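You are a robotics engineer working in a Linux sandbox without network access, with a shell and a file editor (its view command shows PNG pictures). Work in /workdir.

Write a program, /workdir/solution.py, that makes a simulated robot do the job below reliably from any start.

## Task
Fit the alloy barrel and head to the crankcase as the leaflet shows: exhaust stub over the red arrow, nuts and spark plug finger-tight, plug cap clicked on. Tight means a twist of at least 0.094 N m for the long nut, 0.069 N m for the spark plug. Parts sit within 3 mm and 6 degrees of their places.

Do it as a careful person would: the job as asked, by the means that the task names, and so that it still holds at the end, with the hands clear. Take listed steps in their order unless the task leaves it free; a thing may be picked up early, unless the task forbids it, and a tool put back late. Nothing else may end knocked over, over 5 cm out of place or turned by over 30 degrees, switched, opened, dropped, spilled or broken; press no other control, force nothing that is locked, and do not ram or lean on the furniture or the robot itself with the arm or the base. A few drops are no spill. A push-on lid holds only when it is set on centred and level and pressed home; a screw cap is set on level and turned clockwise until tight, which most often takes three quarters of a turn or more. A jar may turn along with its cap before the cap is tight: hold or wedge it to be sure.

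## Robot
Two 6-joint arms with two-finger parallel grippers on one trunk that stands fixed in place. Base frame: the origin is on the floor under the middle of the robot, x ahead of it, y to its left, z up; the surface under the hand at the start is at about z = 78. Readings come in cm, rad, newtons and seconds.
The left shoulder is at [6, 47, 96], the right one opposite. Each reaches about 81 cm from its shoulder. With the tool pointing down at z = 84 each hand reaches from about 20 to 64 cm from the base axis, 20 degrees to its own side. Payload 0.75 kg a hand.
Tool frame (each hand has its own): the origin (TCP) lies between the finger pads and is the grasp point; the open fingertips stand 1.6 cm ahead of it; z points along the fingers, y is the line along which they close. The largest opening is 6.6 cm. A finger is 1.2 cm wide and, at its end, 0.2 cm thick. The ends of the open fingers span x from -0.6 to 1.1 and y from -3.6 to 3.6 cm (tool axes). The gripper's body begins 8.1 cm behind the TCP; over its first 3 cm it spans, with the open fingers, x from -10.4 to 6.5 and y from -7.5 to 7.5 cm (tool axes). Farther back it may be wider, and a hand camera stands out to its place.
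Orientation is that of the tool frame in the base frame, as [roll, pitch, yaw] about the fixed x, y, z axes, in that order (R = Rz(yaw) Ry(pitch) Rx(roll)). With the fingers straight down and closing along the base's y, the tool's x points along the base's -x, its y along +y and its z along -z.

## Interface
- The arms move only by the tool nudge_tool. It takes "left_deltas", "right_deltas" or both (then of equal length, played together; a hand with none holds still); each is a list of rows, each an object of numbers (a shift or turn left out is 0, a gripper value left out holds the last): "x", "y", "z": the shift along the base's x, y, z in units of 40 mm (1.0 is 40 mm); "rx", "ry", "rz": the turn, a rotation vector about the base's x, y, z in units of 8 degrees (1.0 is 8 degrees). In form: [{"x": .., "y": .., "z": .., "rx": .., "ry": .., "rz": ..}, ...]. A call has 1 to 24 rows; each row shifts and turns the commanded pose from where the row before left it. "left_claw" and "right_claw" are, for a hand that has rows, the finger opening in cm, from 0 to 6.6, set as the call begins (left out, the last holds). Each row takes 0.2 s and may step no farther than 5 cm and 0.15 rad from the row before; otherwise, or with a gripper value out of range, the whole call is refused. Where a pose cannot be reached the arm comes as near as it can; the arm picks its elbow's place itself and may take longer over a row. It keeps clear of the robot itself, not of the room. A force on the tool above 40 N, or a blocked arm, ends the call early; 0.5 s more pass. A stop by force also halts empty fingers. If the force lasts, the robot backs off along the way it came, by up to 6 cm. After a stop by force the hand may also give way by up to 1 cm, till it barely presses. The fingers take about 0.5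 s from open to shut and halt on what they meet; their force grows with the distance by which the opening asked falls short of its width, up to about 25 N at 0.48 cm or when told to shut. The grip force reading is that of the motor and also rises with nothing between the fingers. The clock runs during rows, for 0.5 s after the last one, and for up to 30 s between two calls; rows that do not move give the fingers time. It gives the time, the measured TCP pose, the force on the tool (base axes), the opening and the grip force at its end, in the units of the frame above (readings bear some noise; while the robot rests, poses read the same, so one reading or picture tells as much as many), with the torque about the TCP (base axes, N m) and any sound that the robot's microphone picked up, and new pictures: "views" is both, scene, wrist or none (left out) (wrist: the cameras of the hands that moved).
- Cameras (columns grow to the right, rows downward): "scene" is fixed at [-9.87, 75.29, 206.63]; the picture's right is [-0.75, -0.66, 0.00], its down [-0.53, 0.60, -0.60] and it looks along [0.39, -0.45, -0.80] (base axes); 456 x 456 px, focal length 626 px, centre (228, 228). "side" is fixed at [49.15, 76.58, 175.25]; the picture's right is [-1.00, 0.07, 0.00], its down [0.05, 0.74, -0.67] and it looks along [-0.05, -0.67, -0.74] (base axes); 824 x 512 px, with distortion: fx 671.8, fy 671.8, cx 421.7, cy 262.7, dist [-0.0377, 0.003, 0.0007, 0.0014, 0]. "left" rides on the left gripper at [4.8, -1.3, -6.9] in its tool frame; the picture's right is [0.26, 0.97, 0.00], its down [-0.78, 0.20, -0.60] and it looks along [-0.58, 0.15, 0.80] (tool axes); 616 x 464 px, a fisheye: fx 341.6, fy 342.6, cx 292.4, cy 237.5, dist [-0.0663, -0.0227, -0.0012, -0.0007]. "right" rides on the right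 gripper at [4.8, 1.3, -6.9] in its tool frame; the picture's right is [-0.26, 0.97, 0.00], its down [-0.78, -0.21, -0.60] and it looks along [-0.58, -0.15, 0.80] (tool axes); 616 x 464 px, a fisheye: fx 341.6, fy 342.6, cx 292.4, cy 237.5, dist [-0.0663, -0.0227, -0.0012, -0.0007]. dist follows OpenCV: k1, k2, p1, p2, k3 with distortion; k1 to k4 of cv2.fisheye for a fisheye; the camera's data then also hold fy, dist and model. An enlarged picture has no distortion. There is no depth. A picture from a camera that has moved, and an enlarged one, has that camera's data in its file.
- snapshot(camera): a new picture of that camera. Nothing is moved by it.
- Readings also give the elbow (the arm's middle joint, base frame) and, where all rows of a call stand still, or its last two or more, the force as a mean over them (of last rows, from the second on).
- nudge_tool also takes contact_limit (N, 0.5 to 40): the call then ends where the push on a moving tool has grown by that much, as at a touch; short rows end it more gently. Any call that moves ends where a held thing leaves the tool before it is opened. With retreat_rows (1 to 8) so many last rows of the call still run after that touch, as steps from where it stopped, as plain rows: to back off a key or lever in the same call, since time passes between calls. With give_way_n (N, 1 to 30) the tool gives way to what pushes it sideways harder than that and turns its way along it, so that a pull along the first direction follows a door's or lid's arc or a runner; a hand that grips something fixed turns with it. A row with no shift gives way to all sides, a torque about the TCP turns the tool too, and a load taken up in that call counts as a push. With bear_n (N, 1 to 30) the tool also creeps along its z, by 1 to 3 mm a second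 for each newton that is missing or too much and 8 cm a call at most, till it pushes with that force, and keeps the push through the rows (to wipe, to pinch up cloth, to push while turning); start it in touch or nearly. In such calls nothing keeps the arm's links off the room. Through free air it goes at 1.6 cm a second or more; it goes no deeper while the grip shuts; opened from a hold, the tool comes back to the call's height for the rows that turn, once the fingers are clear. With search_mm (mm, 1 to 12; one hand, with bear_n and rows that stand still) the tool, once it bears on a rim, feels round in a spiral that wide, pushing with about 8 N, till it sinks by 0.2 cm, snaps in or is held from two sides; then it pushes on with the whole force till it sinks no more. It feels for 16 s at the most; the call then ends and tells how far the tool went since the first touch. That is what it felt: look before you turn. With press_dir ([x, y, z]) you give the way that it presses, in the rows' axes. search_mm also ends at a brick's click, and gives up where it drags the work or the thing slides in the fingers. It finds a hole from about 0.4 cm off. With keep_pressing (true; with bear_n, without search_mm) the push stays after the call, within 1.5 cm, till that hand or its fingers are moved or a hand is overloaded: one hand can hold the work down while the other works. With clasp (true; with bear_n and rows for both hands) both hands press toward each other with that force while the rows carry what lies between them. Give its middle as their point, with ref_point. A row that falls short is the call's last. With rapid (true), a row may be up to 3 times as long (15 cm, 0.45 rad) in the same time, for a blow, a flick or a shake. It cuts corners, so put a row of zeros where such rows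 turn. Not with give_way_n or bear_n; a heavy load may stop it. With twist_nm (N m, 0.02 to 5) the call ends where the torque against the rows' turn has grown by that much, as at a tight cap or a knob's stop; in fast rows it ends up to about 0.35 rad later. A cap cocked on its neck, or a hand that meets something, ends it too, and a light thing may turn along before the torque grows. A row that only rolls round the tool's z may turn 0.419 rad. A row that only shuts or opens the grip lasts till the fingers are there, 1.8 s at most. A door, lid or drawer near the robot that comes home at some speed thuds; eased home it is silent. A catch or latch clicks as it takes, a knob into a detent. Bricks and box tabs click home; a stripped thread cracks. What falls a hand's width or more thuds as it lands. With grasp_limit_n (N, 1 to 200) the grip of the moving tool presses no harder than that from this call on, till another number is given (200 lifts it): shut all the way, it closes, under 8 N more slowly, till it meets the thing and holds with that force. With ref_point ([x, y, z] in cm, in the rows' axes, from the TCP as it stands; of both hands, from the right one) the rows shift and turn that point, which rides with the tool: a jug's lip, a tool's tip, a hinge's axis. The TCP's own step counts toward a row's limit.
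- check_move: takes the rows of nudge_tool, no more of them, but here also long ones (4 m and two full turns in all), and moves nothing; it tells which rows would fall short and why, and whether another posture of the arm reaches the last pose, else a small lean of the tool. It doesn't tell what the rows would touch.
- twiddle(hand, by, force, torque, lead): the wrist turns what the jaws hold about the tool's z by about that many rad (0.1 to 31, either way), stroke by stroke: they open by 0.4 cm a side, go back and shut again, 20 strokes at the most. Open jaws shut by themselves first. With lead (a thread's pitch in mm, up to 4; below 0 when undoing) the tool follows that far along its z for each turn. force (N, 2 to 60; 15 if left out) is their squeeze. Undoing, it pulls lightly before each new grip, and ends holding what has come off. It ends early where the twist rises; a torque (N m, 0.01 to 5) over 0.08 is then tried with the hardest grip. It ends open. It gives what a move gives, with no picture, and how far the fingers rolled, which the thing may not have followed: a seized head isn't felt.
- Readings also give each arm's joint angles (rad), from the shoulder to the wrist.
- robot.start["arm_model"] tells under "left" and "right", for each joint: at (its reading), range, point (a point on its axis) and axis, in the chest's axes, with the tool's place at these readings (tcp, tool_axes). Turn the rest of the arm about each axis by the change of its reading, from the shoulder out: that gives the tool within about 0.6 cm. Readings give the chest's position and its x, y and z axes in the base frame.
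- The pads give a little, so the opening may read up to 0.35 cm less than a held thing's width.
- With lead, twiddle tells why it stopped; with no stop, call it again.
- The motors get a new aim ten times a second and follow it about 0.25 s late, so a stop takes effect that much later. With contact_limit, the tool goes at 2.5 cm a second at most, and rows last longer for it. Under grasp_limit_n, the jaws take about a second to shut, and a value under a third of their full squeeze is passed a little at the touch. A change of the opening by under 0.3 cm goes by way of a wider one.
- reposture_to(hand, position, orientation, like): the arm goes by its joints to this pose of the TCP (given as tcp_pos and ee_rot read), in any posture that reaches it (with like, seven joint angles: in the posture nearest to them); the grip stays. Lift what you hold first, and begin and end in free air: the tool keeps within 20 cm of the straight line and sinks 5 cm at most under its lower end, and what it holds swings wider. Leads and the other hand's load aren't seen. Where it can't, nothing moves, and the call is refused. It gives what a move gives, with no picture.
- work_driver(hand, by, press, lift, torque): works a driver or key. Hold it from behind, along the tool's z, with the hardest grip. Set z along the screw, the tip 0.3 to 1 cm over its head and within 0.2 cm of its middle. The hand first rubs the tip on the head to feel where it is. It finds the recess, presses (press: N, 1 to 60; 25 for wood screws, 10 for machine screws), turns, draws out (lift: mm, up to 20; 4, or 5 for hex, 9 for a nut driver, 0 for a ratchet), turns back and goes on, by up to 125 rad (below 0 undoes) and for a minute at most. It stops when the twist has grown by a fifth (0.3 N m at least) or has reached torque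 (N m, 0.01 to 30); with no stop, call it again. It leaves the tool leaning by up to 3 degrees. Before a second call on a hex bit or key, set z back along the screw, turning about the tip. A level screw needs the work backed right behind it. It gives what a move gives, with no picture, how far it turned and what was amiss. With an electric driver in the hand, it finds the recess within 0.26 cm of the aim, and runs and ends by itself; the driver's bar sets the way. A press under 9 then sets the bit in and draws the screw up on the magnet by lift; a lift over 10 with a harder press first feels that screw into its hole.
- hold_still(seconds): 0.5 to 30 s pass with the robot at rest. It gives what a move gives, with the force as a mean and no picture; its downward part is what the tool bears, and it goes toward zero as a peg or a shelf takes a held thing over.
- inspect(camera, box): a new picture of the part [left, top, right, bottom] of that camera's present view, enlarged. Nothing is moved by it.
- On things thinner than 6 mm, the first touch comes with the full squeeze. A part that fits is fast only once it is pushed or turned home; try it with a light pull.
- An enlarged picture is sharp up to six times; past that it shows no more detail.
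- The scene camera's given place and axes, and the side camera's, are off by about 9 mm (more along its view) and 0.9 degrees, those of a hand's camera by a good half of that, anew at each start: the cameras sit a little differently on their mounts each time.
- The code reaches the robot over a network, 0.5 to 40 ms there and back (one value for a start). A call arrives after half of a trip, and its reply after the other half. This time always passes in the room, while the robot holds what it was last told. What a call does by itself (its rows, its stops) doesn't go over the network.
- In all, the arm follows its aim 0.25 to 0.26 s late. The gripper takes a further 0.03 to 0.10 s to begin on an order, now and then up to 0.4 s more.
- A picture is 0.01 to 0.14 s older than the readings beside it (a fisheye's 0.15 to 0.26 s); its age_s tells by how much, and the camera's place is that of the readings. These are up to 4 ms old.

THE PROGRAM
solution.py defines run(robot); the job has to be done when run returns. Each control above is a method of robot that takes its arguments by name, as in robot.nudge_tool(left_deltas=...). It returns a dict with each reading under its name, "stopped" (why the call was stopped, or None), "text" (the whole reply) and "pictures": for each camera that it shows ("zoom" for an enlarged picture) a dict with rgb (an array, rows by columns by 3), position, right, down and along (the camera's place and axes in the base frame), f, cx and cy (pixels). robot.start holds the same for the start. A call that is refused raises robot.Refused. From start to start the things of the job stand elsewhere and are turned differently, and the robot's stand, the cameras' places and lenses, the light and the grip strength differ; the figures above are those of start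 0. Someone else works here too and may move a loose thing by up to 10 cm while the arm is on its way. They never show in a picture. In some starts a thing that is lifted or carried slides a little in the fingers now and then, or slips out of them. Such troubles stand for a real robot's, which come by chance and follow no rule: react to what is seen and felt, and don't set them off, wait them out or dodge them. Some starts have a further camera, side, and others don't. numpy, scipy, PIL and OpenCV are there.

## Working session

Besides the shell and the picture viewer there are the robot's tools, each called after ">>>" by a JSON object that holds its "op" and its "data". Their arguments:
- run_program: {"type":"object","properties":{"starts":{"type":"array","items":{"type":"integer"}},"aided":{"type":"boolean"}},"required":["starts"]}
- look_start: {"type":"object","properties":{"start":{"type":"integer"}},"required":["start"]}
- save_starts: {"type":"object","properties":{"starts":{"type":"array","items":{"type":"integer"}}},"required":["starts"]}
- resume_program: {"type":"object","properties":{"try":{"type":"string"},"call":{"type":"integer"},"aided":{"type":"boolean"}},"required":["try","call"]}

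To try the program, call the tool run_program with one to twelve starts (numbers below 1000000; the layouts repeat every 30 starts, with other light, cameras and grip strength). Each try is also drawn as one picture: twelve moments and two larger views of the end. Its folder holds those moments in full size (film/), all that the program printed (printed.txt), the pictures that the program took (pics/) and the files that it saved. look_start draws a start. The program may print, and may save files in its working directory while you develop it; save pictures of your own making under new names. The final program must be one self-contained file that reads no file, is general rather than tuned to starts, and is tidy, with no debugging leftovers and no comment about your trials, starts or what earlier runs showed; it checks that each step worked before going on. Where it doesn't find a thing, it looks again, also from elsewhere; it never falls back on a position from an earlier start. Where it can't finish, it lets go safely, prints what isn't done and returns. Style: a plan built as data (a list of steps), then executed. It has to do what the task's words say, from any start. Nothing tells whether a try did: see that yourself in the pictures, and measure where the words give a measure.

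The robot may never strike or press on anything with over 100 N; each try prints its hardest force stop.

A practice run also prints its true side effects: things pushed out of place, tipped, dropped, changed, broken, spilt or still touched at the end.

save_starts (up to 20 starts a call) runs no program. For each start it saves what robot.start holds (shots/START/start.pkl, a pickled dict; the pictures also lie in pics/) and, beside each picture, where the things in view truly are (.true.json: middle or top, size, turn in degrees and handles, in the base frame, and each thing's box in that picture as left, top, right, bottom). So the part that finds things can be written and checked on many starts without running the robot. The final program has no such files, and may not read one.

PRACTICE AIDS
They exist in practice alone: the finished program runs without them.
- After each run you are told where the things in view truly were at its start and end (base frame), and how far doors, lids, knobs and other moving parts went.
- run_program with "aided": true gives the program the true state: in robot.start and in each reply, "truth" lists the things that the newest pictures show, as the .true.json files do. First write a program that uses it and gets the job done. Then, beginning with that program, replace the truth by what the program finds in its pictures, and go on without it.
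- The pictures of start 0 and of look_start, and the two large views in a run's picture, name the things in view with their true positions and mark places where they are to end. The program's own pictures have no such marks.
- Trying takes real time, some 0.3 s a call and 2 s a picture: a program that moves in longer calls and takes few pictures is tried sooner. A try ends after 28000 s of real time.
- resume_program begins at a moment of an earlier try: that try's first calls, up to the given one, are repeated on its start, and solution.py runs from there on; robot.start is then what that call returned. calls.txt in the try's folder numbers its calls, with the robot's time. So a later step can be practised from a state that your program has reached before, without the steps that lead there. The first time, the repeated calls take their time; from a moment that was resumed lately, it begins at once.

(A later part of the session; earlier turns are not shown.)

View /workdir/pics/m.png

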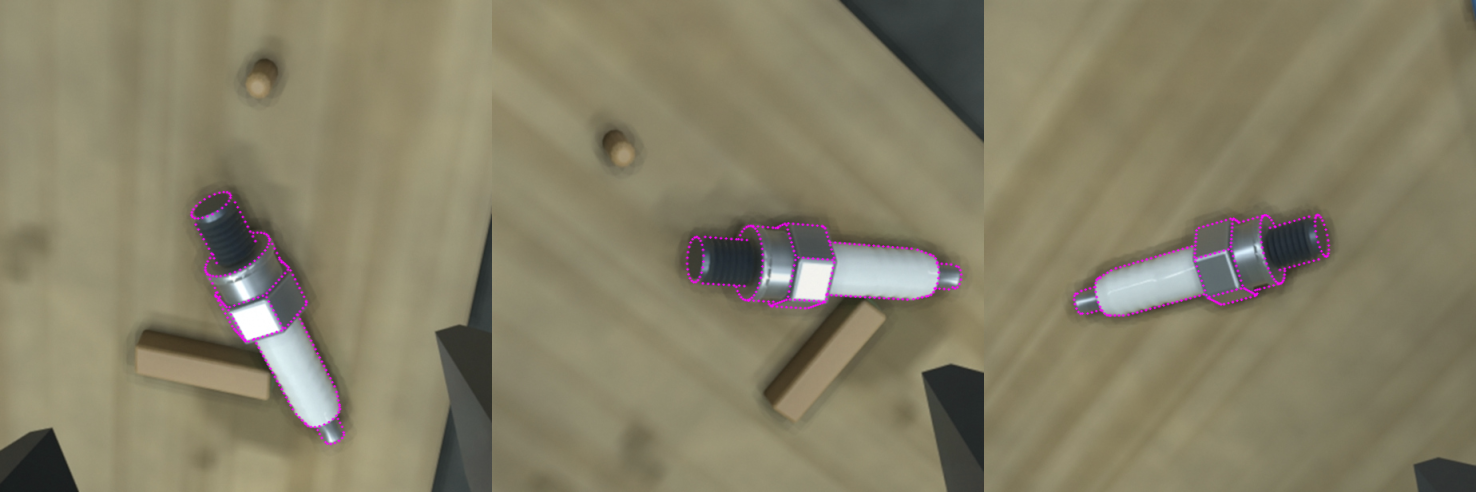

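```bash
cd /workdir && wc -l src/*.py && grep -n "def plug_shape" -A22 src/d_shapes.py
```

```text
   225 src/a_geom.py
   333 src/b_arm.py
   163 src/c_fit.py
   149 src/d_shapes.py
   119 src/e_kinds.py
    74 src/f_calibrate.py
   234 src/g_scene.py
   182 src/h_recognise.py
   347 src/i_sight.py
   415 src/j_hands.py
   305 src/k_job.py
  2546 total
140:def plug_shape():
141-    shape = hexagon(1.6, 1.87, 2.85).cone(0.49, 0, 0.49, 1.25).cone(0.79, 1.25, 0.79, 1.87).circle(0.79, 1.25)
142-    shape.cone(0.56, 2.85, 0.56, 5.3).circle(0.56, 2.85).cone(0.56, 5.3, 0.45, 5.7).circle(0.45, 5.7)
143-    return shape.cone(0.28, 5.7, 0.28, 6.3).circle(0.25, 6.38)
144-
145-
146-def cap_shape():
147-    shape = Shape(0.12).cone(1.1, 0, 1.1, 0.85).circle(1.1, 0.02).circle(1.1, 0.85)
148-    shape.cone(1.1, 0.85, 0.95, 1.1).circle(0.95, 1.1).cone(0.95, 1.1, 0.95, 4.0)
149-    return shape.cone(0.95, 4.0, 0.5, 4.97).circle(0.5, 4.97)
```

```bash
cd /workdir && cat src/d_shapes.py src/e_kinds.py
```

```text
# ---------------------------------------------------------------- shapes of the hand and the parts

TABLE, BOARD_TOP = 78.0, 79.2
BOARD_HALF = np.array([13.5, 31.5])
PEGS = [(-9, y, 0.3, 0.9) for y in (-7.5, -2.5, 2.5, 7.5)] + [(-5, 27.5, 0.6, 1.2), (4.5, 27.5, 1.35, 1.4)]
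RISERS = [(-7.8, 14.5), (-7.8, 20.5), (6, 14.2), (6, 19.8)]
RISER_HEIGHT = 0.8
GASKET_RESTS = np.array([(-7.8, 17.5), (6, 17), (-6.6, -5), (-6.6, 0), (-6.6, 5)])     # on risers, or two pegs
LEAFLET = np.array([[x, y, z] for x, z in ((16, -1.2), (24.4, 25.5), (35, -1.2)) for y in (0, 48)])
FOOT_HALF = np.array([7.46, 6.77])
STUDS = rectangle(2.8, 2.8)
PLATE_TOP, DECK, STUD_TOP = 1.09, 10.75, 20.1


def finger_corners(opening, depth):
    """The four corners of one finger's cross-section, this far behind its tip."""
    inner, outer = 0.106 * depth, min(0.165 + 0.458 * depth, 2.1 + 0.106 * depth)
    back, front = max(-0.15 - 0.369 * depth, -2.8), 0.856 + 0.192 * depth + 0.5 * (depth > 5.5)
    return np.array([[x, opening / 2 + y, TIP - depth] for x in (back, front) for y in (inner, outer)])


def fingers(opening):
    shape = Shape(0.12)
    for mirror in ([1, 1, 1], [1, -1, 1]):
        tip, middle, knee, root = (finger_corners(opening, d) * mirror for d in (0, 4, 5, 7.5))
        shape.solid(np.r_[tip, knee]).solid(np.r_[knee, root])
        shape.line(tip[0], tip[2]).line(tip[1], tip[3]).line(tip[2], tip[3])
        for k in (0, 3):
            shape.line(tip[k], middle[k])
    return shape


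@functools.lru_cache(64)
def hand_balls(opening, outward):
    """Balls (middle, radius) that cover the hand, its body with some room to spare."""
    balls = [[x, y, -10, 2.5] for x in (-1.6, 1.6) for y in np.linspace(-6, 6, 7)]
    balls += [[5.4, -1.4 * outward, -7.8, 2.2], [-8.2, 0, -13, 4.1], [-4.5, 0, -13, 2.6]]
    balls += [[0, 0, z, 4.0] for z in (-13.5, -17, -20)]
    for depth in (0, 0.5, 1, 1.6, 2.3, 3.1, 4, 5, 6, 7, 8.3):
        a, b, c, d = finger_corners(opening, depth)
        count = int(norm(a - c) / 0.9) + 2
        for x, y, z in np.r_[np.linspace(a, c, count), np.linspace(b, d, count)]:
            balls += [[x, y, z, 0.04 * depth], [x, -y, z, 0.04 * depth]]
    return np.array(balls)


def plate(half, corner, z0, z1, bore=None):
    """A square plate with round corners and a hole for each stud."""
    shape = Shape(0.3).loop(rectangle(half, half, corner), z1)
    for stud in STUDS:
        shape.circle(0.39, z1, stud)
    if bore:
        shape.circle(bore, z1)
    return shape.prism(rectangle(half, half, corner, steps=3), z0, z1)


def gasket_shape(half, corner, bore):
    shape, rim, hole = Shape(0.3), rectangle(half, half, corner, steps=3), ring(bore, 16, start=np.pi / 16)
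    shape.edges = plate(half, corner, 0, 0.1, bore).edges
    for k in range(16):
        shape.prism(np.r_[rim[[k - 1, k]], hole[[k - 1, k]]], 0, 0.1)
    return shape


def hexagon(across, z0, z1):
    """A hexagon that rests, and is best held, across y."""
    corners = ring(across / 3 ** 0.5, 6, start=np.pi / 6)
    shape = Shape(0.12).loop(corners, z0).loop(corners, z1).prism(corners, z0, z1)
    for corner in corners:
        shape.line([*corner, z0], [*corner, z1])
    return shape


def fixtures_shape():
    """What stands on and round the parts board, from the middle of the board's top."""
    shape = Shape(1.0)
    for x, y, radius, height in PEGS:
        shape.prism(ring(radius, 6, (x, y)), 0, height)
    for centre in RISERS:
        shape.prism(rectangle(1.9, 0.65, centre=centre), 0, RISER_HEIGHT)
    for xs, ys, top in [((-28, -3), (-73, -53), 13),      # vice
                        ((11, 32), (-65, -42), -0.6),     # rag
                        ((24, 60), (-73, 0), 22)]:        # tins and bottles
        shape.prism(np.array(list(itertools.product(xs, ys))), -2, top)
    return shape.solid(LEAFLET)


def workplace_shape():
    board, table = rectangle(*BOARD_HALF), rectangle(39, 82, centre=(21, 9))
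    return fixtures_shape().loop(board, 0).prism(board, -2, 0).prism(table, -8, TABLE - BOARD_TOP)


def crankcase_shape():
    foot, deck = rectangle(*FOOT_HALF), rectangle(3.9, 3.9, 1.0)
    shape = Shape(0.35).loop(foot, PLATE_TOP).loop(foot, 0.22).prism(foot, 0.22, PLATE_TOP)
    shape.loop(np.array([[1.655, -4.74], [-1.655, -4.74], [0, -6.58]]), PLATE_TOP)
    for bolt in rectangle(6.4, 5.7):
        shape.circle(0.39, 1.37, bolt)
    shape.prism(rectangle(3.5, 4.2), PLATE_TOP, 6.79).prism(rectangle(3.9, 3.9, 1.0, steps=3), 6.79, DECK)
    shape.loop(deck, DECK).loop(deck, 6.79).circle(2.52, DECK)
    shape.cone(1.99, DECK, 1.99, 14.2).prism(ring(1.6, 10), 14.2, 14.9)
    for stud in STUDS:
        shape.cone(0.258, DECK, 0.258, STUD_TOP - 0.18, stud).circle(0.19, STUD_TOP - 0.08, stud)
    for side in (1, -1):
        shaft = Shape(0.2).cone(0.75, 4.8, 0.59, 6.19).circle(0.59, 6.19).prism(ring(1.6, 8), 3, 4.8)
        shape.add(shaft, frame([0, 0, 5.05], side * EX, EZ))
    return shape


def stub_shape():
    pipe = Shape(0.15).cone(1.34, 5.0, 1.34, 6.89).circle(1.34, 6.89).prism(ring(1.34, 10), 3, 5)
    return Shape(0.15).add(pipe, frame([0, 0, 4.14], -EY, EX))


def barrel_shape():
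    shape = plate(4.67, 1.55, 7.67, 8.0, bore=2.06)
    for z in 2.87 + 0.718 * np.arange(7):
        shape.add(Shape(0.6).loop(rectangle(4.68, 4.68, 1.55), z + 0.08), np.eye(4))
        shape.prism(rectangle(4.68, 4.68, 1.55, steps=3), z - 0.08, z + 0.08)
    flange = rectangle(3.95, 3.95, 1.1, steps=3)
    shape.loop(flange, 1.38).prism(flange, 1.38, 2.02).prism(ring(3.3, 8), 2, 7.7)
    return shape.prism(ring(2.4, 12), 0, 1.4).add(stub_shape(), np.eye(4))


def head_shape():
    shape = plate(4.695, 1.6, 0, 1.147).loop(rectangle(4.695, 4.695, 1.6), 0)
    shape.cone(1.066, 1.147, 1.066, 1.784).circle(1.066, 1.784).circle(0.53, 1.784)
    fins = [(x, side * 3.145, 1.425) for x in (-1.295, 0, 1.295) for side in (1, -1)]
    fins += [(side * x, 0, half) for x, half in ((2.8, 1.49), (4.347, 3.285)) for side in (1, -1)]
    for x, y, half in fins:
        outline = rectangle(0.116, half, centre=(x, y))
        shape.loop(outline, 2.94).prism(outline, 1.147, 2.94)
    return shape


def nut_shape():
    return hexagon(1.3, 0, 3.0).circle(0.34, 0).circle(0.34, 3.0)


def plug_shape():
    shape = hexagon(1.6, 1.87, 2.85).cone(0.49, 0, 0.49, 1.25).cone(0.79, 1.25, 0.79, 1.87).circle(0.79, 1.25)
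    shape.cone(0.56, 2.85, 0.56, 5.3).circle(0.56, 2.85).cone(0.56, 5.3, 0.45, 5.7).circle(0.45, 5.7)
    return shape.cone(0.28, 5.7, 0.28, 6.3).circle(0.25, 6.38)


def cap_shape():
    shape = Shape(0.12).cone(1.1, 0, 1.1, 0.85).circle(1.1, 0.02).circle(1.1, 0.85)
    shape.cone(1.1, 0.85, 0.95, 1.1).circle(0.95, 1.1).cone(0.95, 1.1, 0.95, 4.0)
    return shape.cone(0.95, 4.0, 0.5, 4.97).circle(0.5, 4.97)
# ---------------------------------------------------------------- kinds of things, and how to hold them

# A way to hold a thing: the tool's pose in its frame, its pose in the shut tool, its width between the
# fingers, their opening on the way, how poor a hold it is, what the hold is good for, and how much
# deeper the fingers go if nothing stops them.
Pinch = collections.namedtuple("Pinch", "pose grip width opening cost use deeper", defaults=[0.0])
TO_DRAG, TO_CARRY, TO_STAND, TO_MOUNT = range(-1, 3)
LYING = turn(EX * np.pi / 2)


def pinches(point, yaws, width, spare, pitches, mount=-1, cost=0.0, depth=0.0, skew=0):
    """The fingers close along y on a point, this deep from their tips, and pitch about that line; the
    whole is turned by each yaw (degrees). With a pitch up to mount the thing can be mounted. Fingers
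    that come askew turn the thing square as they shut."""
    hands = [(pitch, turn(EZ * flip) @ turn(EY * (np.pi + pitch * DEG)) @ shift(EZ * depth - PAD))
             for flip in (0, np.pi) for pitch in pitches]
    places, askew = [turn(EZ * yaw * DEG) @ shift(point) for yaw in yaws], turn(EX * skew * DEG)
    return [Pinch(place @ askew @ hand, inv(place @ hand), width, min(width + 2 * spare, FULL_OPENING),
                  cost + abs(pitch) / 150 + abs(skew) / 15, int(abs(pitch) <= mount) + int(abs(pitch) <= 50))
            for place in places for pitch, hand in hands]


def rod_pinches(width, height, others, steepest=135):
    """Ways to hold a small part: along its axis with the fingertips at a height, or anyhow at others."""
    holds = pinches(EZ * height, (0, 60, 120), width, 0.8, [0], mount=0)
    holds += pinches(EZ * height, (20, 40, 80, 100, 140, 160), width, 0.8, [0], mount=0, cost=0.4)
    styles = [(0.8, 0.4, 0, 0.2), (0.4, 0.15, 0, 1.2), (0.9, 0.3, 25, 0.2), (0.9, 0.3, -25, 0.2),
              (1.1, 0.15, 40, 0.5), (1.1, 0.15, -40, 0.5)]
    for (spare, depth, skew, cost), z, yaw in itertools.product(styles, others, range(0, 180, 15)):
        holds += pinches(EZ * z, [yaw], width, spare, np.arange(-steepest, steepest + 1, 7.5), depth=depth,
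                         skew=skew, cost=cost + 0.2 * (yaw % 60 > 0) + 0.4 * abs(z - others[0]))
    return holds


def nut_pinches():
    """From either end, since both are alike; or, as a last resort where it lies, by its two ends."""
    holds, over = rod_pinches(1.3, 1.7, (1.6, 2.3, 0.9), 90), shift(0, 0, 3.0) @ turn(EX * np.pi)
    holds += [pinch._replace(pose=over @ pinch.pose) for pinch in holds]
    lying = LYING @ shift(0, 0, -1.5)
    for pitch, yaw in itertools.product(range(-48, 49, 3), range(-24, 25, 6)):
        holds += [pinch._replace(pose=inv(lying) @ pinch.pose, grip=pinch.grip @ lying, use=TO_CARRY, deeper=0.55)
                  for pinch in pinches([pitch / 90, 0, 0.35], [yaw], 3.1, 0.45, [pitch], cost=3 + abs(yaw) / 40)]
    return holds


def gasket_pinches(rim, bore):
    """Between two studs' holes, with a finger in the bore. Unless the tips have room to reach below it,
    the hand must stand square on it; else it can only drag it, with both tips in the bore."""
    yaws = [side + aside for side in range(0, 360, 90) for aside in (-15, 15)]
    holds = [pinch._replace(deeper=0.35)
             for pinch in pinches([0, (rim + bore) / 2, 0.02], yaws, rim - bore, 0.55, [0], mount=0, cost=1.0)]
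    for pitch in range(-40, 41, 10):
        corner = 0.54 * abs(math.sin(pitch * DEG))
        holds += [pinch._replace(deeper=0.7 - below) for below in (0.55, 0.25) for pinch in pinches(
            [0, (rim + bore) / 2, corner - below], yaws, rim - bore, 0.55, [pitch], mount=20, cost=1.1 - 2 * below)]
        holds += [pinch._replace(use=TO_DRAG, deeper=1.5) for skew in (0, 20, -20) for pinch in pinches(
            EZ * (corner + 0.3), range(0, 180, 20), 0.0, 0.1, [pitch], skew=skew)]
    return holds


def barrel_pinches():
    """By the wall, with a finger in the bore, which lets a pitched finger in only a little way."""
    holds = pinches([0, 3.82, 6.3], range(0, 360, 90), 3.65, 0.8, (-10, 0, 10), mount=10, depth=0.15)
    for pitch, aside, skew in itertools.product((15, 22, 30, 38, -15, -22, -30, -38), (0, 20, -20), (0, 8, -8)):
        holds += pinches([-pitch / 55, 3.65, 7.0], range(aside, 340, 90), 3.95, 0.7, [pitch], mount=15,
                         cost=0.5 + abs(pitch) / 20 + abs(aside) / 40, skew=skew)
    return holds


def stud_pinches():
    """By the root of a stud, from outside."""
    around = pinches(EZ * (DECK + 1.8), range(0, 180, 15), 0.55, 0.7, (30, -30, 38, -38, 46, -46, 54, -54), depth=1.0)
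    return [pinch._replace(pose=shift(*stud, 0) @ pinch.pose, grip=pinch.grip @ shift(*-stud, 0),
                           cost=unit(pinch.pose[:2, 2]) @ unit(stud))
            for stud in STUDS for pinch in around if unit(pinch.pose[:2, 2]) @ unit(stud) < -0.4]


class Kind:
    """A sort of thing: its shape, the turn after which it looks alike, and how it is held and rests.
    Its bulk is what fingers meet: the shape, and a disc (radius, bottom, top) where it has a rim."""

    def __init__(self, name, shape, period=360, colour=None, holds=(), foot=0.0, lying=None, rim=None, weight=0.0):
        self.name, self.shape, self.period, self.colour = name, shape, period * DEG, colour
        self.holds, self.foot, self.weight = holds, foot, weight
        self.pinches = Pinch(*map(np.array, zip(*holds))) if holds else None     # the holds as arrays
        self.bulk = Shape(1.0).add(shape, np.eye(4))
        if rim:
            self.bulk.prism(ring(rim[0] + 0.1, 20), *rim[1:])
        corners = np.concatenate(shape.solids)
        self.height = corners[:, 2].max()
        self.radius = norm(corners[:, :2], axis=1).max()
        self.fair = 0.58 if self.radius < 2 else 0.7      # the merit of a fit that counts as finding it
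        self.middle = EZ * self.height / 2
        self.size = norm(corners - self.middle, axis=1).max()
        self.rests = [np.eye(4)] + ([] if lying is None else [lying @ shift(-self.middle)])
        points = np.concatenate(self.bulk.solids + [shape.edges[:, :3]])
        self.skin = points[np.unique(points // 0.8, axis=0, return_index=True)[1]]


FIXTURES = fixtures_shape()
STUB = stub_shape().prism(rectangle(4.68, 4.68, 1.55, steps=3), 2.8, 8.0)      # with the fins that hide it
WORKPLACE = Kind("board", workplace_shape())
CRANKCASE = Kind("crankcase", crankcase_shape(), 360, "blue", stud_pinches())
BASE_GASKET = Kind("base gasket", gasket_shape(3.891, 0.99, 2.551), 90, "green",
                   gasket_pinches(4.85, 2.55), foot=4.9, rim=(4.85, 0, 0.1))
HEAD_GASKET = Kind("copper head gasket", gasket_shape(3.585, 0.8, 2.096), 90, "copper",
                   gasket_pinches(4.55, 2.1), foot=4.6, rim=(4.55, 0, 0.1))
BARREL = Kind("alloy barrel", barrel_shape(), 360, "metal", barrel_pinches(), foot=3.2, rim=(5.65, 1.4, 8.0),
              weight=4.5)
HEAD = Kind("cylinder head", head_shape(), 180, "metal", foot=5.7, rim=(5.65, 0, 1.15), weight=2.8,
            holds=pinches(EZ * 2.05, [90], 5.83, 0.5, range(-40, 41, 10), mount=20, depth=0.15))
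NUT = Kind("long nut", nut_shape(), 60, "brass", nut_pinches(), foot=1.5, lying=shift(0, 0, 0.65) @ LYING)
PLUG = Kind("spark plug", plug_shape(), 60, "metal", rod_pinches(1.05, 3.3, (3.6, 4.6)), foot=1.5,
            lying=shift(0, 0, 0.77) @ turn(EX * 95 * DEG) @ turn(EZ * 30 * DEG))
CAP = Kind("plug cap", cap_shape(), 0, "red", rod_pinches(1.95, 2.4, (2.2, 3.4)), foot=1.8,
           lying=shift(0, 0, 1.0) @ LYING)
ENGINE = Kind("finished engine", CRANKCASE.shape, rim=(6.2, DECK, 22.0))
GASKETS = [BASE_GASKET, HEAD_GASKET]
PARTS = GASKETS + [BARREL, HEAD, NUT, NUT, NUT, NUT, PLUG, CAP]
```

```bash
cd /workdir && cat src/j_hands.py
```

```text
# ---------------------------------------------------------------- handling

CLEAR = 2.5             # how far the fingers, or a load, rise above what they leave
SWING = 0.025           # rad that the crankcase turns per cm drawn, for each cm of lever
NEAR = 47.3             # from the right shoulder: as far as the hand can work upright on the engine


def strain(q):
    """How awkward a posture is: stretched out, near the wrist's straight line, or much twisted."""
    return (2 * max(0, 0.85 - q[2]) + 2 * max(0, 0.6 - q[4]) + 0.3 * abs(q[3]) + 0.05 * abs(q[5])
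            + 2 * max(0, abs(q[5]) - 2.5))


def rise_over(kind, pose, tool):
    """How far the tool must rise from a grasp to be clear of the thing."""
    top = apply(pose, kind.skin)[:, 2].max()
    return top - apply(tool, EZ * TIP)[2] + CLEAR


def foot_gaps(poses, points):
    """The distances of points from the crankcase's foot, for each of its poses."""
    local = np.array([apply(inv(pose), points)[:, :2] for pose in poses])
    return norm(np.maximum(np.abs(local) - FOOT_HALF, 0), axis=2)


def towed(pose, stud, goals):
    """The poses, a centimetre apart, through which the crankcase goes when drawn toward these goals."""
    poses = [pose]
    for goal in goals:
        while norm(goal[:2] - pose[:2, 3]) > 0.6 and len(poses) < 60:
            step, pivot = unit((goal - pose[:3, 3]) * [1, 1, 0]), apply(pose, stud)
            pose = shift(step) @ spun(pose, SWING * np.cross(pivot - pose[:3, 3], step)[2], pivot)
            poses.append(pose)
    return poses


class Hands:
    """Picks things up, puts them down, and draws the crankcase along."""

    def __init__(self, scene, sight):
        self.scene, self.sight = scene, sight
        self.right = scene.arms[0]
        self.lane = []          # the poses through which the crankcase is still to go

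    # -- planning

    def grasps(self, arm, thing, pose, use=TO_CARRY, also=()):
        """The pinches by which an arm can take a thing at a pose, the best first."""
        scene, kind = self.scene, thing.kind
        things = (scene.standing() if thing is scene.engine else scene.standing(thing)) + list(also)
        loose = [other for other in things if other not in (scene.board, thing)]
        numbers = np.flatnonzero(kind.pinches.use == use if use == TO_DRAG else kind.pinches.use >= use)
        tools = pose @ kind.pinches.pose[numbers]
        wrists = tools[:, :3, 3] - HAND_LENGTH * tools[:, :3, 2] - arm.shoulder
        slants = np.abs(tools[:, 2, 1])
        costs = kind.pinches.cost[numbers] + 2 * (tools[:, 2, 2] + slants)
        for miss in thing.misses:
            costs += 1.5 * (np.abs(tools[:, :3, 1] @ miss[:3, 1]) + tools[:, :3, 2] @ miss[:3, 2] > 1.93)
        likely = (tools[:, 2, 2] < -0.5) & (slants < 0.52) & (norm(wrists, axis=1) < 61.5)
        order = np.argsort(np.where(likely, costs, np.inf), kind="stable")[:likely.sum()]
        for batch in np.split(order, range(40, len(order), 40)):
            ranked = []
            for k in batch[scene.might_fit(arm, tools[batch], kind.pinches.opening[numbers[batch]], things)]:
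                pinch, q = kind.holds[numbers[k]], arm.solve(tools[k])
                if q is not None:
                    tight = max(0, 1.2 - scene.clearance(arm, q, pinch.opening, None, loose))
                    ranked.append((costs[k] + strain(q) + 2 * tight + kind.weight * max(0, 0.95 - q[2]), k, pinch))
            for _, k, pinch in sorted(ranked):
                if scene.reach(arm, tools[k], rise_over(kind, pose, tools[k]), pinch.opening, things) is not None:
                    yield pinch

    def gettable(self, thing, pose=None, also=()):
        pose = thing.pose if pose is None else pose
        return any(next(self.grasps(arm, thing, pose, also=also), None) for arm in self.scene.arms)

    def finished(self):
        """The engine as it will stand in the end."""
        return Thing(ENGINE, self.lane[-1] if self.lane else self.scene.engine.pose)

    def spots(self, arm, thing):
        """Free places where an arm could leave a thing for the right hand, the best first."""
        scene, kind = self.scene, thing.kind
        local = level_grid((-12, -63), (12.1, 24), 1.0, 0.0).reshape(-1, 3)
        inside = (BOARD_HALF - np.abs(local[:, :2])).min(axis=1)
        local[inside < 0, 2] = TABLE - BOARD_TOP
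        local = local[((inside > kind.foot + 0.5) | (inside < -min(kind.radius, 5) - 1.5))
                      & (FIXTURES.gap(local) > kind.foot + 0.7)]
        if kind in GASKETS:
            local = np.r_[local, at_height(GASKET_RESTS, RISER_HEIGHT)]
        points = apply(scene.board.pose, local)
        reach, from_left = (norm((points - other.shoulder)[:, :2], axis=1) for other in scene.arms)
        room = foot_gaps([scene.engine.pose] + self.lane, points).min(axis=0)
        for other in scene.standing(thing, scene.board, scene.engine):
            outline = apply(other.pose, other.kind.skin)[:, :2]
            room = np.minimum(room, cKDTree(outline).query(points[:, :2])[0])
        room += local[:, 2].clip(0) - min(kind.radius, 6)
        costs = (0.03 * norm(points - thing.middle(), axis=1) + 0.3 * np.maximum(0, 5 - room)
                 + 0.1 * np.maximum(0, -6 - local[:, 0]) + 0.1 * np.maximum(0, reach - 52)
                 + 0.3 * np.maximum(0, 15 - norm((points - self.finished().middle())[:, :2], axis=1)))
        if arm is self.right:
            free = (room > 1.5) & (reach > 30) & (reach < 66)
            costs += 0.2 * np.maximum(0, 82 - from_left)
        else:
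            free = (room > 1.5) & (from_left < 75) & (reach < 72)
            costs += 0.3 * np.maximum(0, np.maximum(reach, from_left) - 64)
        costs += kind.weight * (0.03 * local[:, 1] + 0.1 * np.maximum(0, reach - 38))
        return points[free][np.argsort(costs[free])]

    def placing(self, arm, thing, grip, opening, spots, rest, use=None):
        """A pose at one of these spots in which an arm can put a thing down, and from which the right
        hand can take it for a use, if one is named; None if there is no such pose."""
        scene, things = self.scene, self.scene.standing(thing)
        for spot in spots if (rest @ inv(grip))[2, 2] < -0.55 else ():
            yaws = np.arange(0, 360, 15) * DEG if tilt_of(rest) < 1 or use is None else (
                self.right.bearing(spot) + np.arange(-130, -40, 20) * DEG)
            poses = [flat(*spot, yaw) @ rest for yaw in yaws]
            ranked = [(strain(q), k) for k, q in enumerate(arm.solve(pose @ inv(grip)) for pose in poses)
                      if q is not None]
            for pose in [poses[k] for _, k in sorted(ranked)[:6]]:
                tool = shift(0, 0, 1.2 if thing.kind in GASKETS else 0.6) @ pose @ inv(grip)
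                if (scene.reach(arm, tool, rise_over(thing.kind, pose, tool), opening, things) is not None
                        and (use is None or next(self.grasps(self.right, thing, pose, use, [self.finished()]), None))):
                    return pose
        return None

    def setting(self, arm, thing, choice):
        """A pinch among these, and a pose at which the thing can be put down with it: upright if
        that can be done, else lying with its top toward the right shoulder. Raised spots come first."""
        spots, rests = self.spots(arm, thing), thing.kind.rests
        aims = [(rests[0], TO_MOUNT), (rests[0], TO_STAND)] + [(rest, TO_STAND) for rest in rests[1:]]
        batches = spots[spots[:, 2] > BOARD_TOP + 0.5], spots[:8:2], spots[8:50:3], spots[50:250:8]
        for aim, batch, pinch in itertools.product(aims, batches, choice):
            pose = self.placing(arm, thing, pinch.grip, pinch.opening, batch, *aim)
            if pose is not None:
                return pinch, pose
        return None, None

    # -- doing

    @staticmethod
    def missed(thing, how):
        """A setback after which a thing has to be looked for anew."""
        thing.lose()
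        return Setback(how)

    def approach(self, arm, thing, pinch):
        """Lowers the fingers round a thing, after a look from just above it; gives the pose aimed at."""
        planned = thing.pose
        rise = rise_over(thing.kind, planned, planned @ pinch.pose)
        arm.jaws(pinch.opening)
        self.scene.go(arm, arm.solve(shift(0, 0, rise) @ planned @ pinch.pose))
        if not self.sight.measure(arm, thing):
            raise self.missed(thing, f"the {thing.kind.name} is not where it was")
        grasp = thing.pose @ pinch.pose
        if max(np.divide(apart(planned, thing.pose), (0.8, 0.3))) > 1 and self.scene.reach(
                arm, grasp, rise, pinch.opening, self.scene.standing(thing)) is None:
            raise Setback(f"the {thing.kind.name} has to be taken in another way")
        thing.misses.append(grasp)
        rise = rise_over(thing.kind, thing.pose, grasp)
        if apart(planned, thing.pose)[1] > 0.5:
            self.scene.go(arm, arm.solve(shift(0, 0, rise) @ grasp))
        arm.poise(shift(0, 0, rise - CLEAR + 0.5) @ grasp, 0.12, EZ * TIP)
        if arm.sink(grasp[2, 3] - pinch.deeper, 5.0 if pinch.deeper else 7.0) > 0.45 + pinch.deeper:
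            arm.lift(rise)
            raise Setback(f"the fingers do not get down round the {thing.kind.name}")
        if pinch.use == TO_MOUNT and not pinch.deeper:
            arm.settle(grasp, 0.08, EZ * TIP, tries=6)
        return grasp

    def pick(self, arm, thing, pinch):
        grasp = self.approach(arm, thing, pinch)
        grip = inv(arm.tool()) @ grasp @ pinch.grip
        arm.jaws(0)
        if not -0.45 < arm.opening - pinch.width < 0.55:
            arm.jaws(pinch.opening)
            arm.lift(rise_over(thing.kind, thing.pose, grasp))
            raise self.missed(thing, f"the fingers missed the {thing.kind.name}")
        centring = (inv(arm.tool()) @ grasp @ shift(EZ * TIP))[1, 3]
        arm.held, arm.grip, arm.pinch = thing, shift(0, -centring, 0) @ grip, pinch
        thing.rest_on(None)
        thing.misses.clear()
        self.sight.calibration.marks.clear()

    def take(self, arm, thing, pinch):
        self.pick(arm, thing, pinch)
        arm.hoist(CLEAR + 1.5 + 0.5 * thing.kind.weight)
        self.scene.back_off(arm)
        self.check_grip(arm)

    def has_lost(self, arm):
        """Notes, and tells, whether the load has left the fingers."""
        thing = arm.held
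        if arm.opening < max(0.4, 0.5 * arm.pinch.width) and thing is not self.scene.engine:
            thing.pose, arm.held = arm.tool() @ arm.grip, None
            thing.lose()
        return arm.held is None

    def check_grip(self, arm):
        """Makes sure that the load is still in the fingers, and sees how it sits there."""
        name = arm.held.kind.name
        if self.has_lost(arm):
            raise Setback(f"the {name} slipped out of the fingers")
        return self.sight.measure_grip(arm)

    def let_go(self, arm, opening):
        arm.held.pose, arm.held = arm.tool() @ arm.grip, None
        arm.jaws(opening)

    def release(self, arm):
        """Opens the fingers and draws them off upward."""
        above = shift(0, 0, rise_over(arm.held.kind, arm.tool() @ arm.grip, arm.tool())) @ arm.tool()
        self.let_go(arm, arm.pinch.opening)
        arm.straight(above, 5.0)

    def place_for(self, arm):
        """A pose near the right arm in which the load can be put down; if need be, just as it hangs."""
        thing = arm.held
        _, pose = self.setting(arm, thing, [arm.pinch._replace(grip=arm.grip)])
        if pose is None:
            hanging = turn(EY * 160 * DEG) @ arm.grip
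            points = apply(hanging, thing.kind.skin)
            rest = shift(*-points[:, :2].mean(axis=0), -points[:, 2].min()) @ hanging
            pose = self.placing(arm, thing, arm.grip, arm.pinch.opening, self.spots(arm, thing)[::5], rest)
        if pose is None:
            raise Setback(f"there is no place to put the {thing.kind.name} down")
        return pose

    def put_down(self, arm):
        """Sets the load down at a free place, which is chosen anew if the load slides on the way."""
        thing = arm.held
        for _ in range(3):
            pose, grip = self.place_for(arm), arm.grip
            self.scene.go(arm, arm.solve(shift(0, 0, CLEAR + 0.5) @ pose @ inv(grip), 0.05))
            self.check_grip(arm)
            if max(np.divide(apart(grip, arm.grip), (1.0, 0.12))) < 1:
                break
        tool = pose @ inv(arm.grip)
        arm.poise(shift(0, 0, 1) @ tool, 0.3, tries=4)
        arm.sink(tool[2, 3] - 0.15, 5.0)
        self.release(arm)
        thing.pose = pose
        if not self.sight.measure(arm, thing):
            thing.lose()

    def free_hands(self):
        for arm in self.scene.arms:
            if arm.held:
                self.put_down(arm)

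    def drags(self, thing):
        """Arms, pinches and shifts by which a gasket can be drawn to where a hand can take it."""
        scene, start = self.scene, thing.middle()
        obstacles = cKDTree(np.concatenate([scene.pegs()] + [
            apply(other.pose, other.kind.skin) for other in scene.standing(thing, scene.board)])[:, :2])
        for arm in scene.nearest_arms(start):
            choice = list(itertools.islice(self.grasps(arm, thing, thing.pose, TO_DRAG), 8))
            for spot in sorted(self.spots(arm, thing), key=lambda spot: norm(spot - start))[:200:2] if choice else ():
                gaps = obstacles.query(np.linspace(start, spot, 15)[:, :2])[0]
                heading = unit((spot - start) * [1, 1, 0])
                if (spot[2] < start[2] and gaps.min() > min(gaps[0] - 0.2, thing.kind.foot)
                        and self.gettable(thing, flat(*spot, yaw_of(thing.pose)))):
                    way = shift(heading * (norm(spot - start) + 2.5))
                    for pinch in choice:
                        path = arm.line(thing.pose @ pinch.pose, way @ thing.pose @ pinch.pose)
                        if path and all(scene.clearance(arm, q, 0.2, None, scene.standing(thing)) > 0 for q in path):
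                            yield arm, pinch, way

    def drag(self, thing, arm, pinch, way):
        """Draws a gasket along, with the fingertips bearing lightly on the board inside it."""
        self.approach(arm, thing, pinch)
        lead = arm.lead()
        arm.lift(-0.7, 3.0)
        arm.straight(way @ arm.tool(), 3.0)
        arm.ease(lead)
        arm.lift(CLEAR + 2)
        thing.pose = way @ thing.pose
        thing.lose()

    def shift_over(self, thing):
        """Takes a thing with either hand, and puts it down within the right arm's reach. Where that
        cannot be done, it moves something that crowds the thing, or the place that both hands reach."""
        scene = self.scene
        drag = None if self.gettable(thing) else next(self.drags(thing), None)
        if drag:
            return self.drag(thing, *drag)
        crowded = scene.board.pose[:3, 3] * [0.95, 0, 1] if self.gettable(thing) else thing.middle()
        others = [other for other in scene.standing(scene.board, scene.engine, thing)
                  if other.carrier is None and norm(other.middle() - crowded) < 13 + other.kind.radius]
        for mover in [thing] + sorted(others, key=lambda other: norm(other.middle() - crowded)):
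            for use, arm in itertools.product((TO_STAND, TO_CARRY), scene.nearest_arms(mover.middle())):
                unlike = {}
                for pinch in itertools.islice(self.grasps(arm, mover, mover.pose, use), 150):
                    unlike.setdefault(tuple((pinch.grip[:3, 2] * 8).round()), pinch)
                pinch, _ = self.setting(arm, mover, list(unlike.values()))
                if pinch:
                    self.take(arm, mover, pinch)
                    return self.put_down(arm)
        raise self.missed(thing, f"neither hand can get at the {thing.kind.name}")

    def fetch(self, thing, usable):
        """Gets a thing into the right hand with a usable grip, moving it about first if need be."""
        for _ in range(10):
            if self.right.held is thing and usable(self.right.grip, self.right.pinch):
                return
            self.free_hands()
            self.sight.find([thing])
            if thing.kind is BARREL:
                self.sight.find_stub(thing)
            pinch = next((pinch for pinch in self.grasps(self.right, thing, thing.pose, TO_MOUNT)
                          if usable(pinch.grip, pinch)), None)
            if pinch:
                self.take(self.right, thing, pinch)
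            else:
                self.shift_over(thing)
        raise Setback(f"the {thing.kind.name} will not sit well in the fingers")

    # -- the crankcase, which is too heavy to lift

    def leading_stud(self, goal):
        """The stud, in the crankcase's frame, that best faces both a goal and the right arm."""
        back = inv(self.scene.engine.pose)
        heading = unit(apply(back, [goal, self.right.shoulder])[:, :2]).sum(axis=0)
        return np.r_[STUDS[np.argmax(STUDS @ heading)], DECK]

    def within_reach(self):
        return norm((self.scene.engine.middle() - self.right.shoulder)[:2]) < NEAR

    def lanes(self):
        """Ways that bring the crankcase near the right arm, past the board's pegs, with their costs."""
        scene, start = self.scene, self.scene.engine.pose
        here = scene.on_board(start[:3, 3])
        if self.within_reach():
            yield 4 * max(0, 7 - scene.inside_board(start[:3, 3])), [start]
        for local in level_grid((-7.5, -25.5), (6.1, 0), 1.5, 0.0).reshape(-1, 3):
            goal = apply(scene.board.pose, local)
            if not 36 < norm((goal - self.right.shoulder)[:2]) < NEAR - 1.2 or norm(local - here) < 1.5:
                continue
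            for bend in (0, 0.6):
                goals = [apply(scene.board.pose, here + bend * (local - here) * [0.3, 1, 0]), goal]
                poses = towed(start, self.leading_stud(np.mean(goals, axis=0)), goals)
                gaps = foot_gaps(poses, scene.pegs())
                tight = np.maximum(0, np.minimum(gaps[0], 2.5) - gaps.min(axis=0)).max()
                yield len(poses) + 20 * tight + 4 * max(0, 9.5 - scene.inside_board(goal)), poses

    def plan_lane(self):
        """Chooses the crankcase's way; gives the things that it would sweep along or shut in."""
        scene, engine = self.scene, self.scene.engine
        start, parts, options = engine.pose, scene.standing(scene.board, engine), []
        stuck = [thing for thing in parts if not self.gettable(thing)]
        for cost, poses in self.lanes():
            gaps = [foot_gaps(poses, apply(thing.pose, thing.kind.skin)).min(axis=1) for thing in parts]
            swept = [thing for thing, gap in zip(parts, gaps)
                     if gap.min() < min(gap[0] - 0.3, 1.5 + 0.25 * thing.kind.height) or gap[-1] <= 0]
            options.append((cost + sum(30 if thing in stuck else 6 for thing in swept), poses, swept))
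        best = (np.inf, [], [])
        for cost, poses, swept in sorted(options, key=lambda option: option[0])[:60]:
            if cost < best[0]:
                engine.pose = poses[-1]
                cost += 60 * sum(not self.gettable(thing) for thing in stuck)
                best = min(best, (cost, poses, swept), key=lambda option: option[0])
        engine.pose, self.lane = start, best[1]
        if not self.lane:
            raise Setback("the board has no place within the right arm's reach")
        return [thing for thing in parts if thing not in stuck
                and (thing in best[2] or not self.gettable(thing, also=[self.finished()]))]

    def tow(self):
        """Draws the crankcase by a stud, one stroke along its lane; if it can be, with one finger
        behind the stud, so that little depends on friction."""
        scene, arm, engine = self.scene, self.right, self.scene.engine
        choice = list(self.grasps(arm, engine, engine.pose))
        for length, behind in ((9, 0.93), (9, 0.83), (5, 0.83), (9, 0.65), (9, 0), (5, 0), (3, 0)):
            poses = self.lane[:length + 1]
            stud = self.leading_stud(poses[-1][:3, 3])
            track = np.array([apply(pose, stud) - apply(poses[0], stud) for pose in poses[1:]])
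            for pinch in choice:
                grasp = engine.pose @ pinch.pose
                if norm(pinch.pose[:2, 3] - stud[:2]) < 2 and abs(grasp[:3, 1] @ unit(track[-1])) >= behind and all(
                        q is not None and scene.clearance(arm, q, things=scene.standing(engine)) > 0.5
                        for q in (arm.solve(shift(way) @ grasp) for way in track)):
                    return self.stroke(pinch, stud, track, yaw_of(poses[-1] @ inv(poses[0])))
        raise Setback("no stud of the crankcase can be reached")

    def stroke(self, pinch, stud, track, swing):
        """Draws a stud along a track, and sees where that has left the crankcase."""
        arm, engine = self.right, self.scene.engine
        self.pick(arm, engine, pinch)
        lead, start = arm.lead(), arm.tool()
        try:
            for way in track:
                gone = (arm.tool() - start)[:3, 3]
                arm.straight(shift(*(way - gone)[:2], 0) @ arm.tool(), 3.0)
            arm.ease(lead)
        finally:
            self.release(arm)
            pivot = apply(engine.pose, stud)
            level = flat(*pivot, yaw_of(engine.pose) + swing) @ shift(-stud)
            poses = [spun(level, angle * DEG, pivot) for angle in sorted(range(-42, 43, 7), key=abs)]
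            if not self.sight.relocate(arm, engine, poses, False, 1.5):
                engine.lose()

    def draw_near(self):
        """Brings the crankcase to where the right hand can work on it from straight above."""
        self.free_hands()
        for _ in range(24):
            self.sight.find([self.scene.engine] + [part for part in self.scene.parts if part.last is not None])
            in_the_way = self.plan_lane()
            if in_the_way:
                self.shift_over(max(in_the_way, key=lambda thing: thing.kind.size))
            elif len(self.lane) > 1:
                self.tow()
            else:
                self.lane = []
                return
        raise Setback("the crankcase does not come within reach")
```

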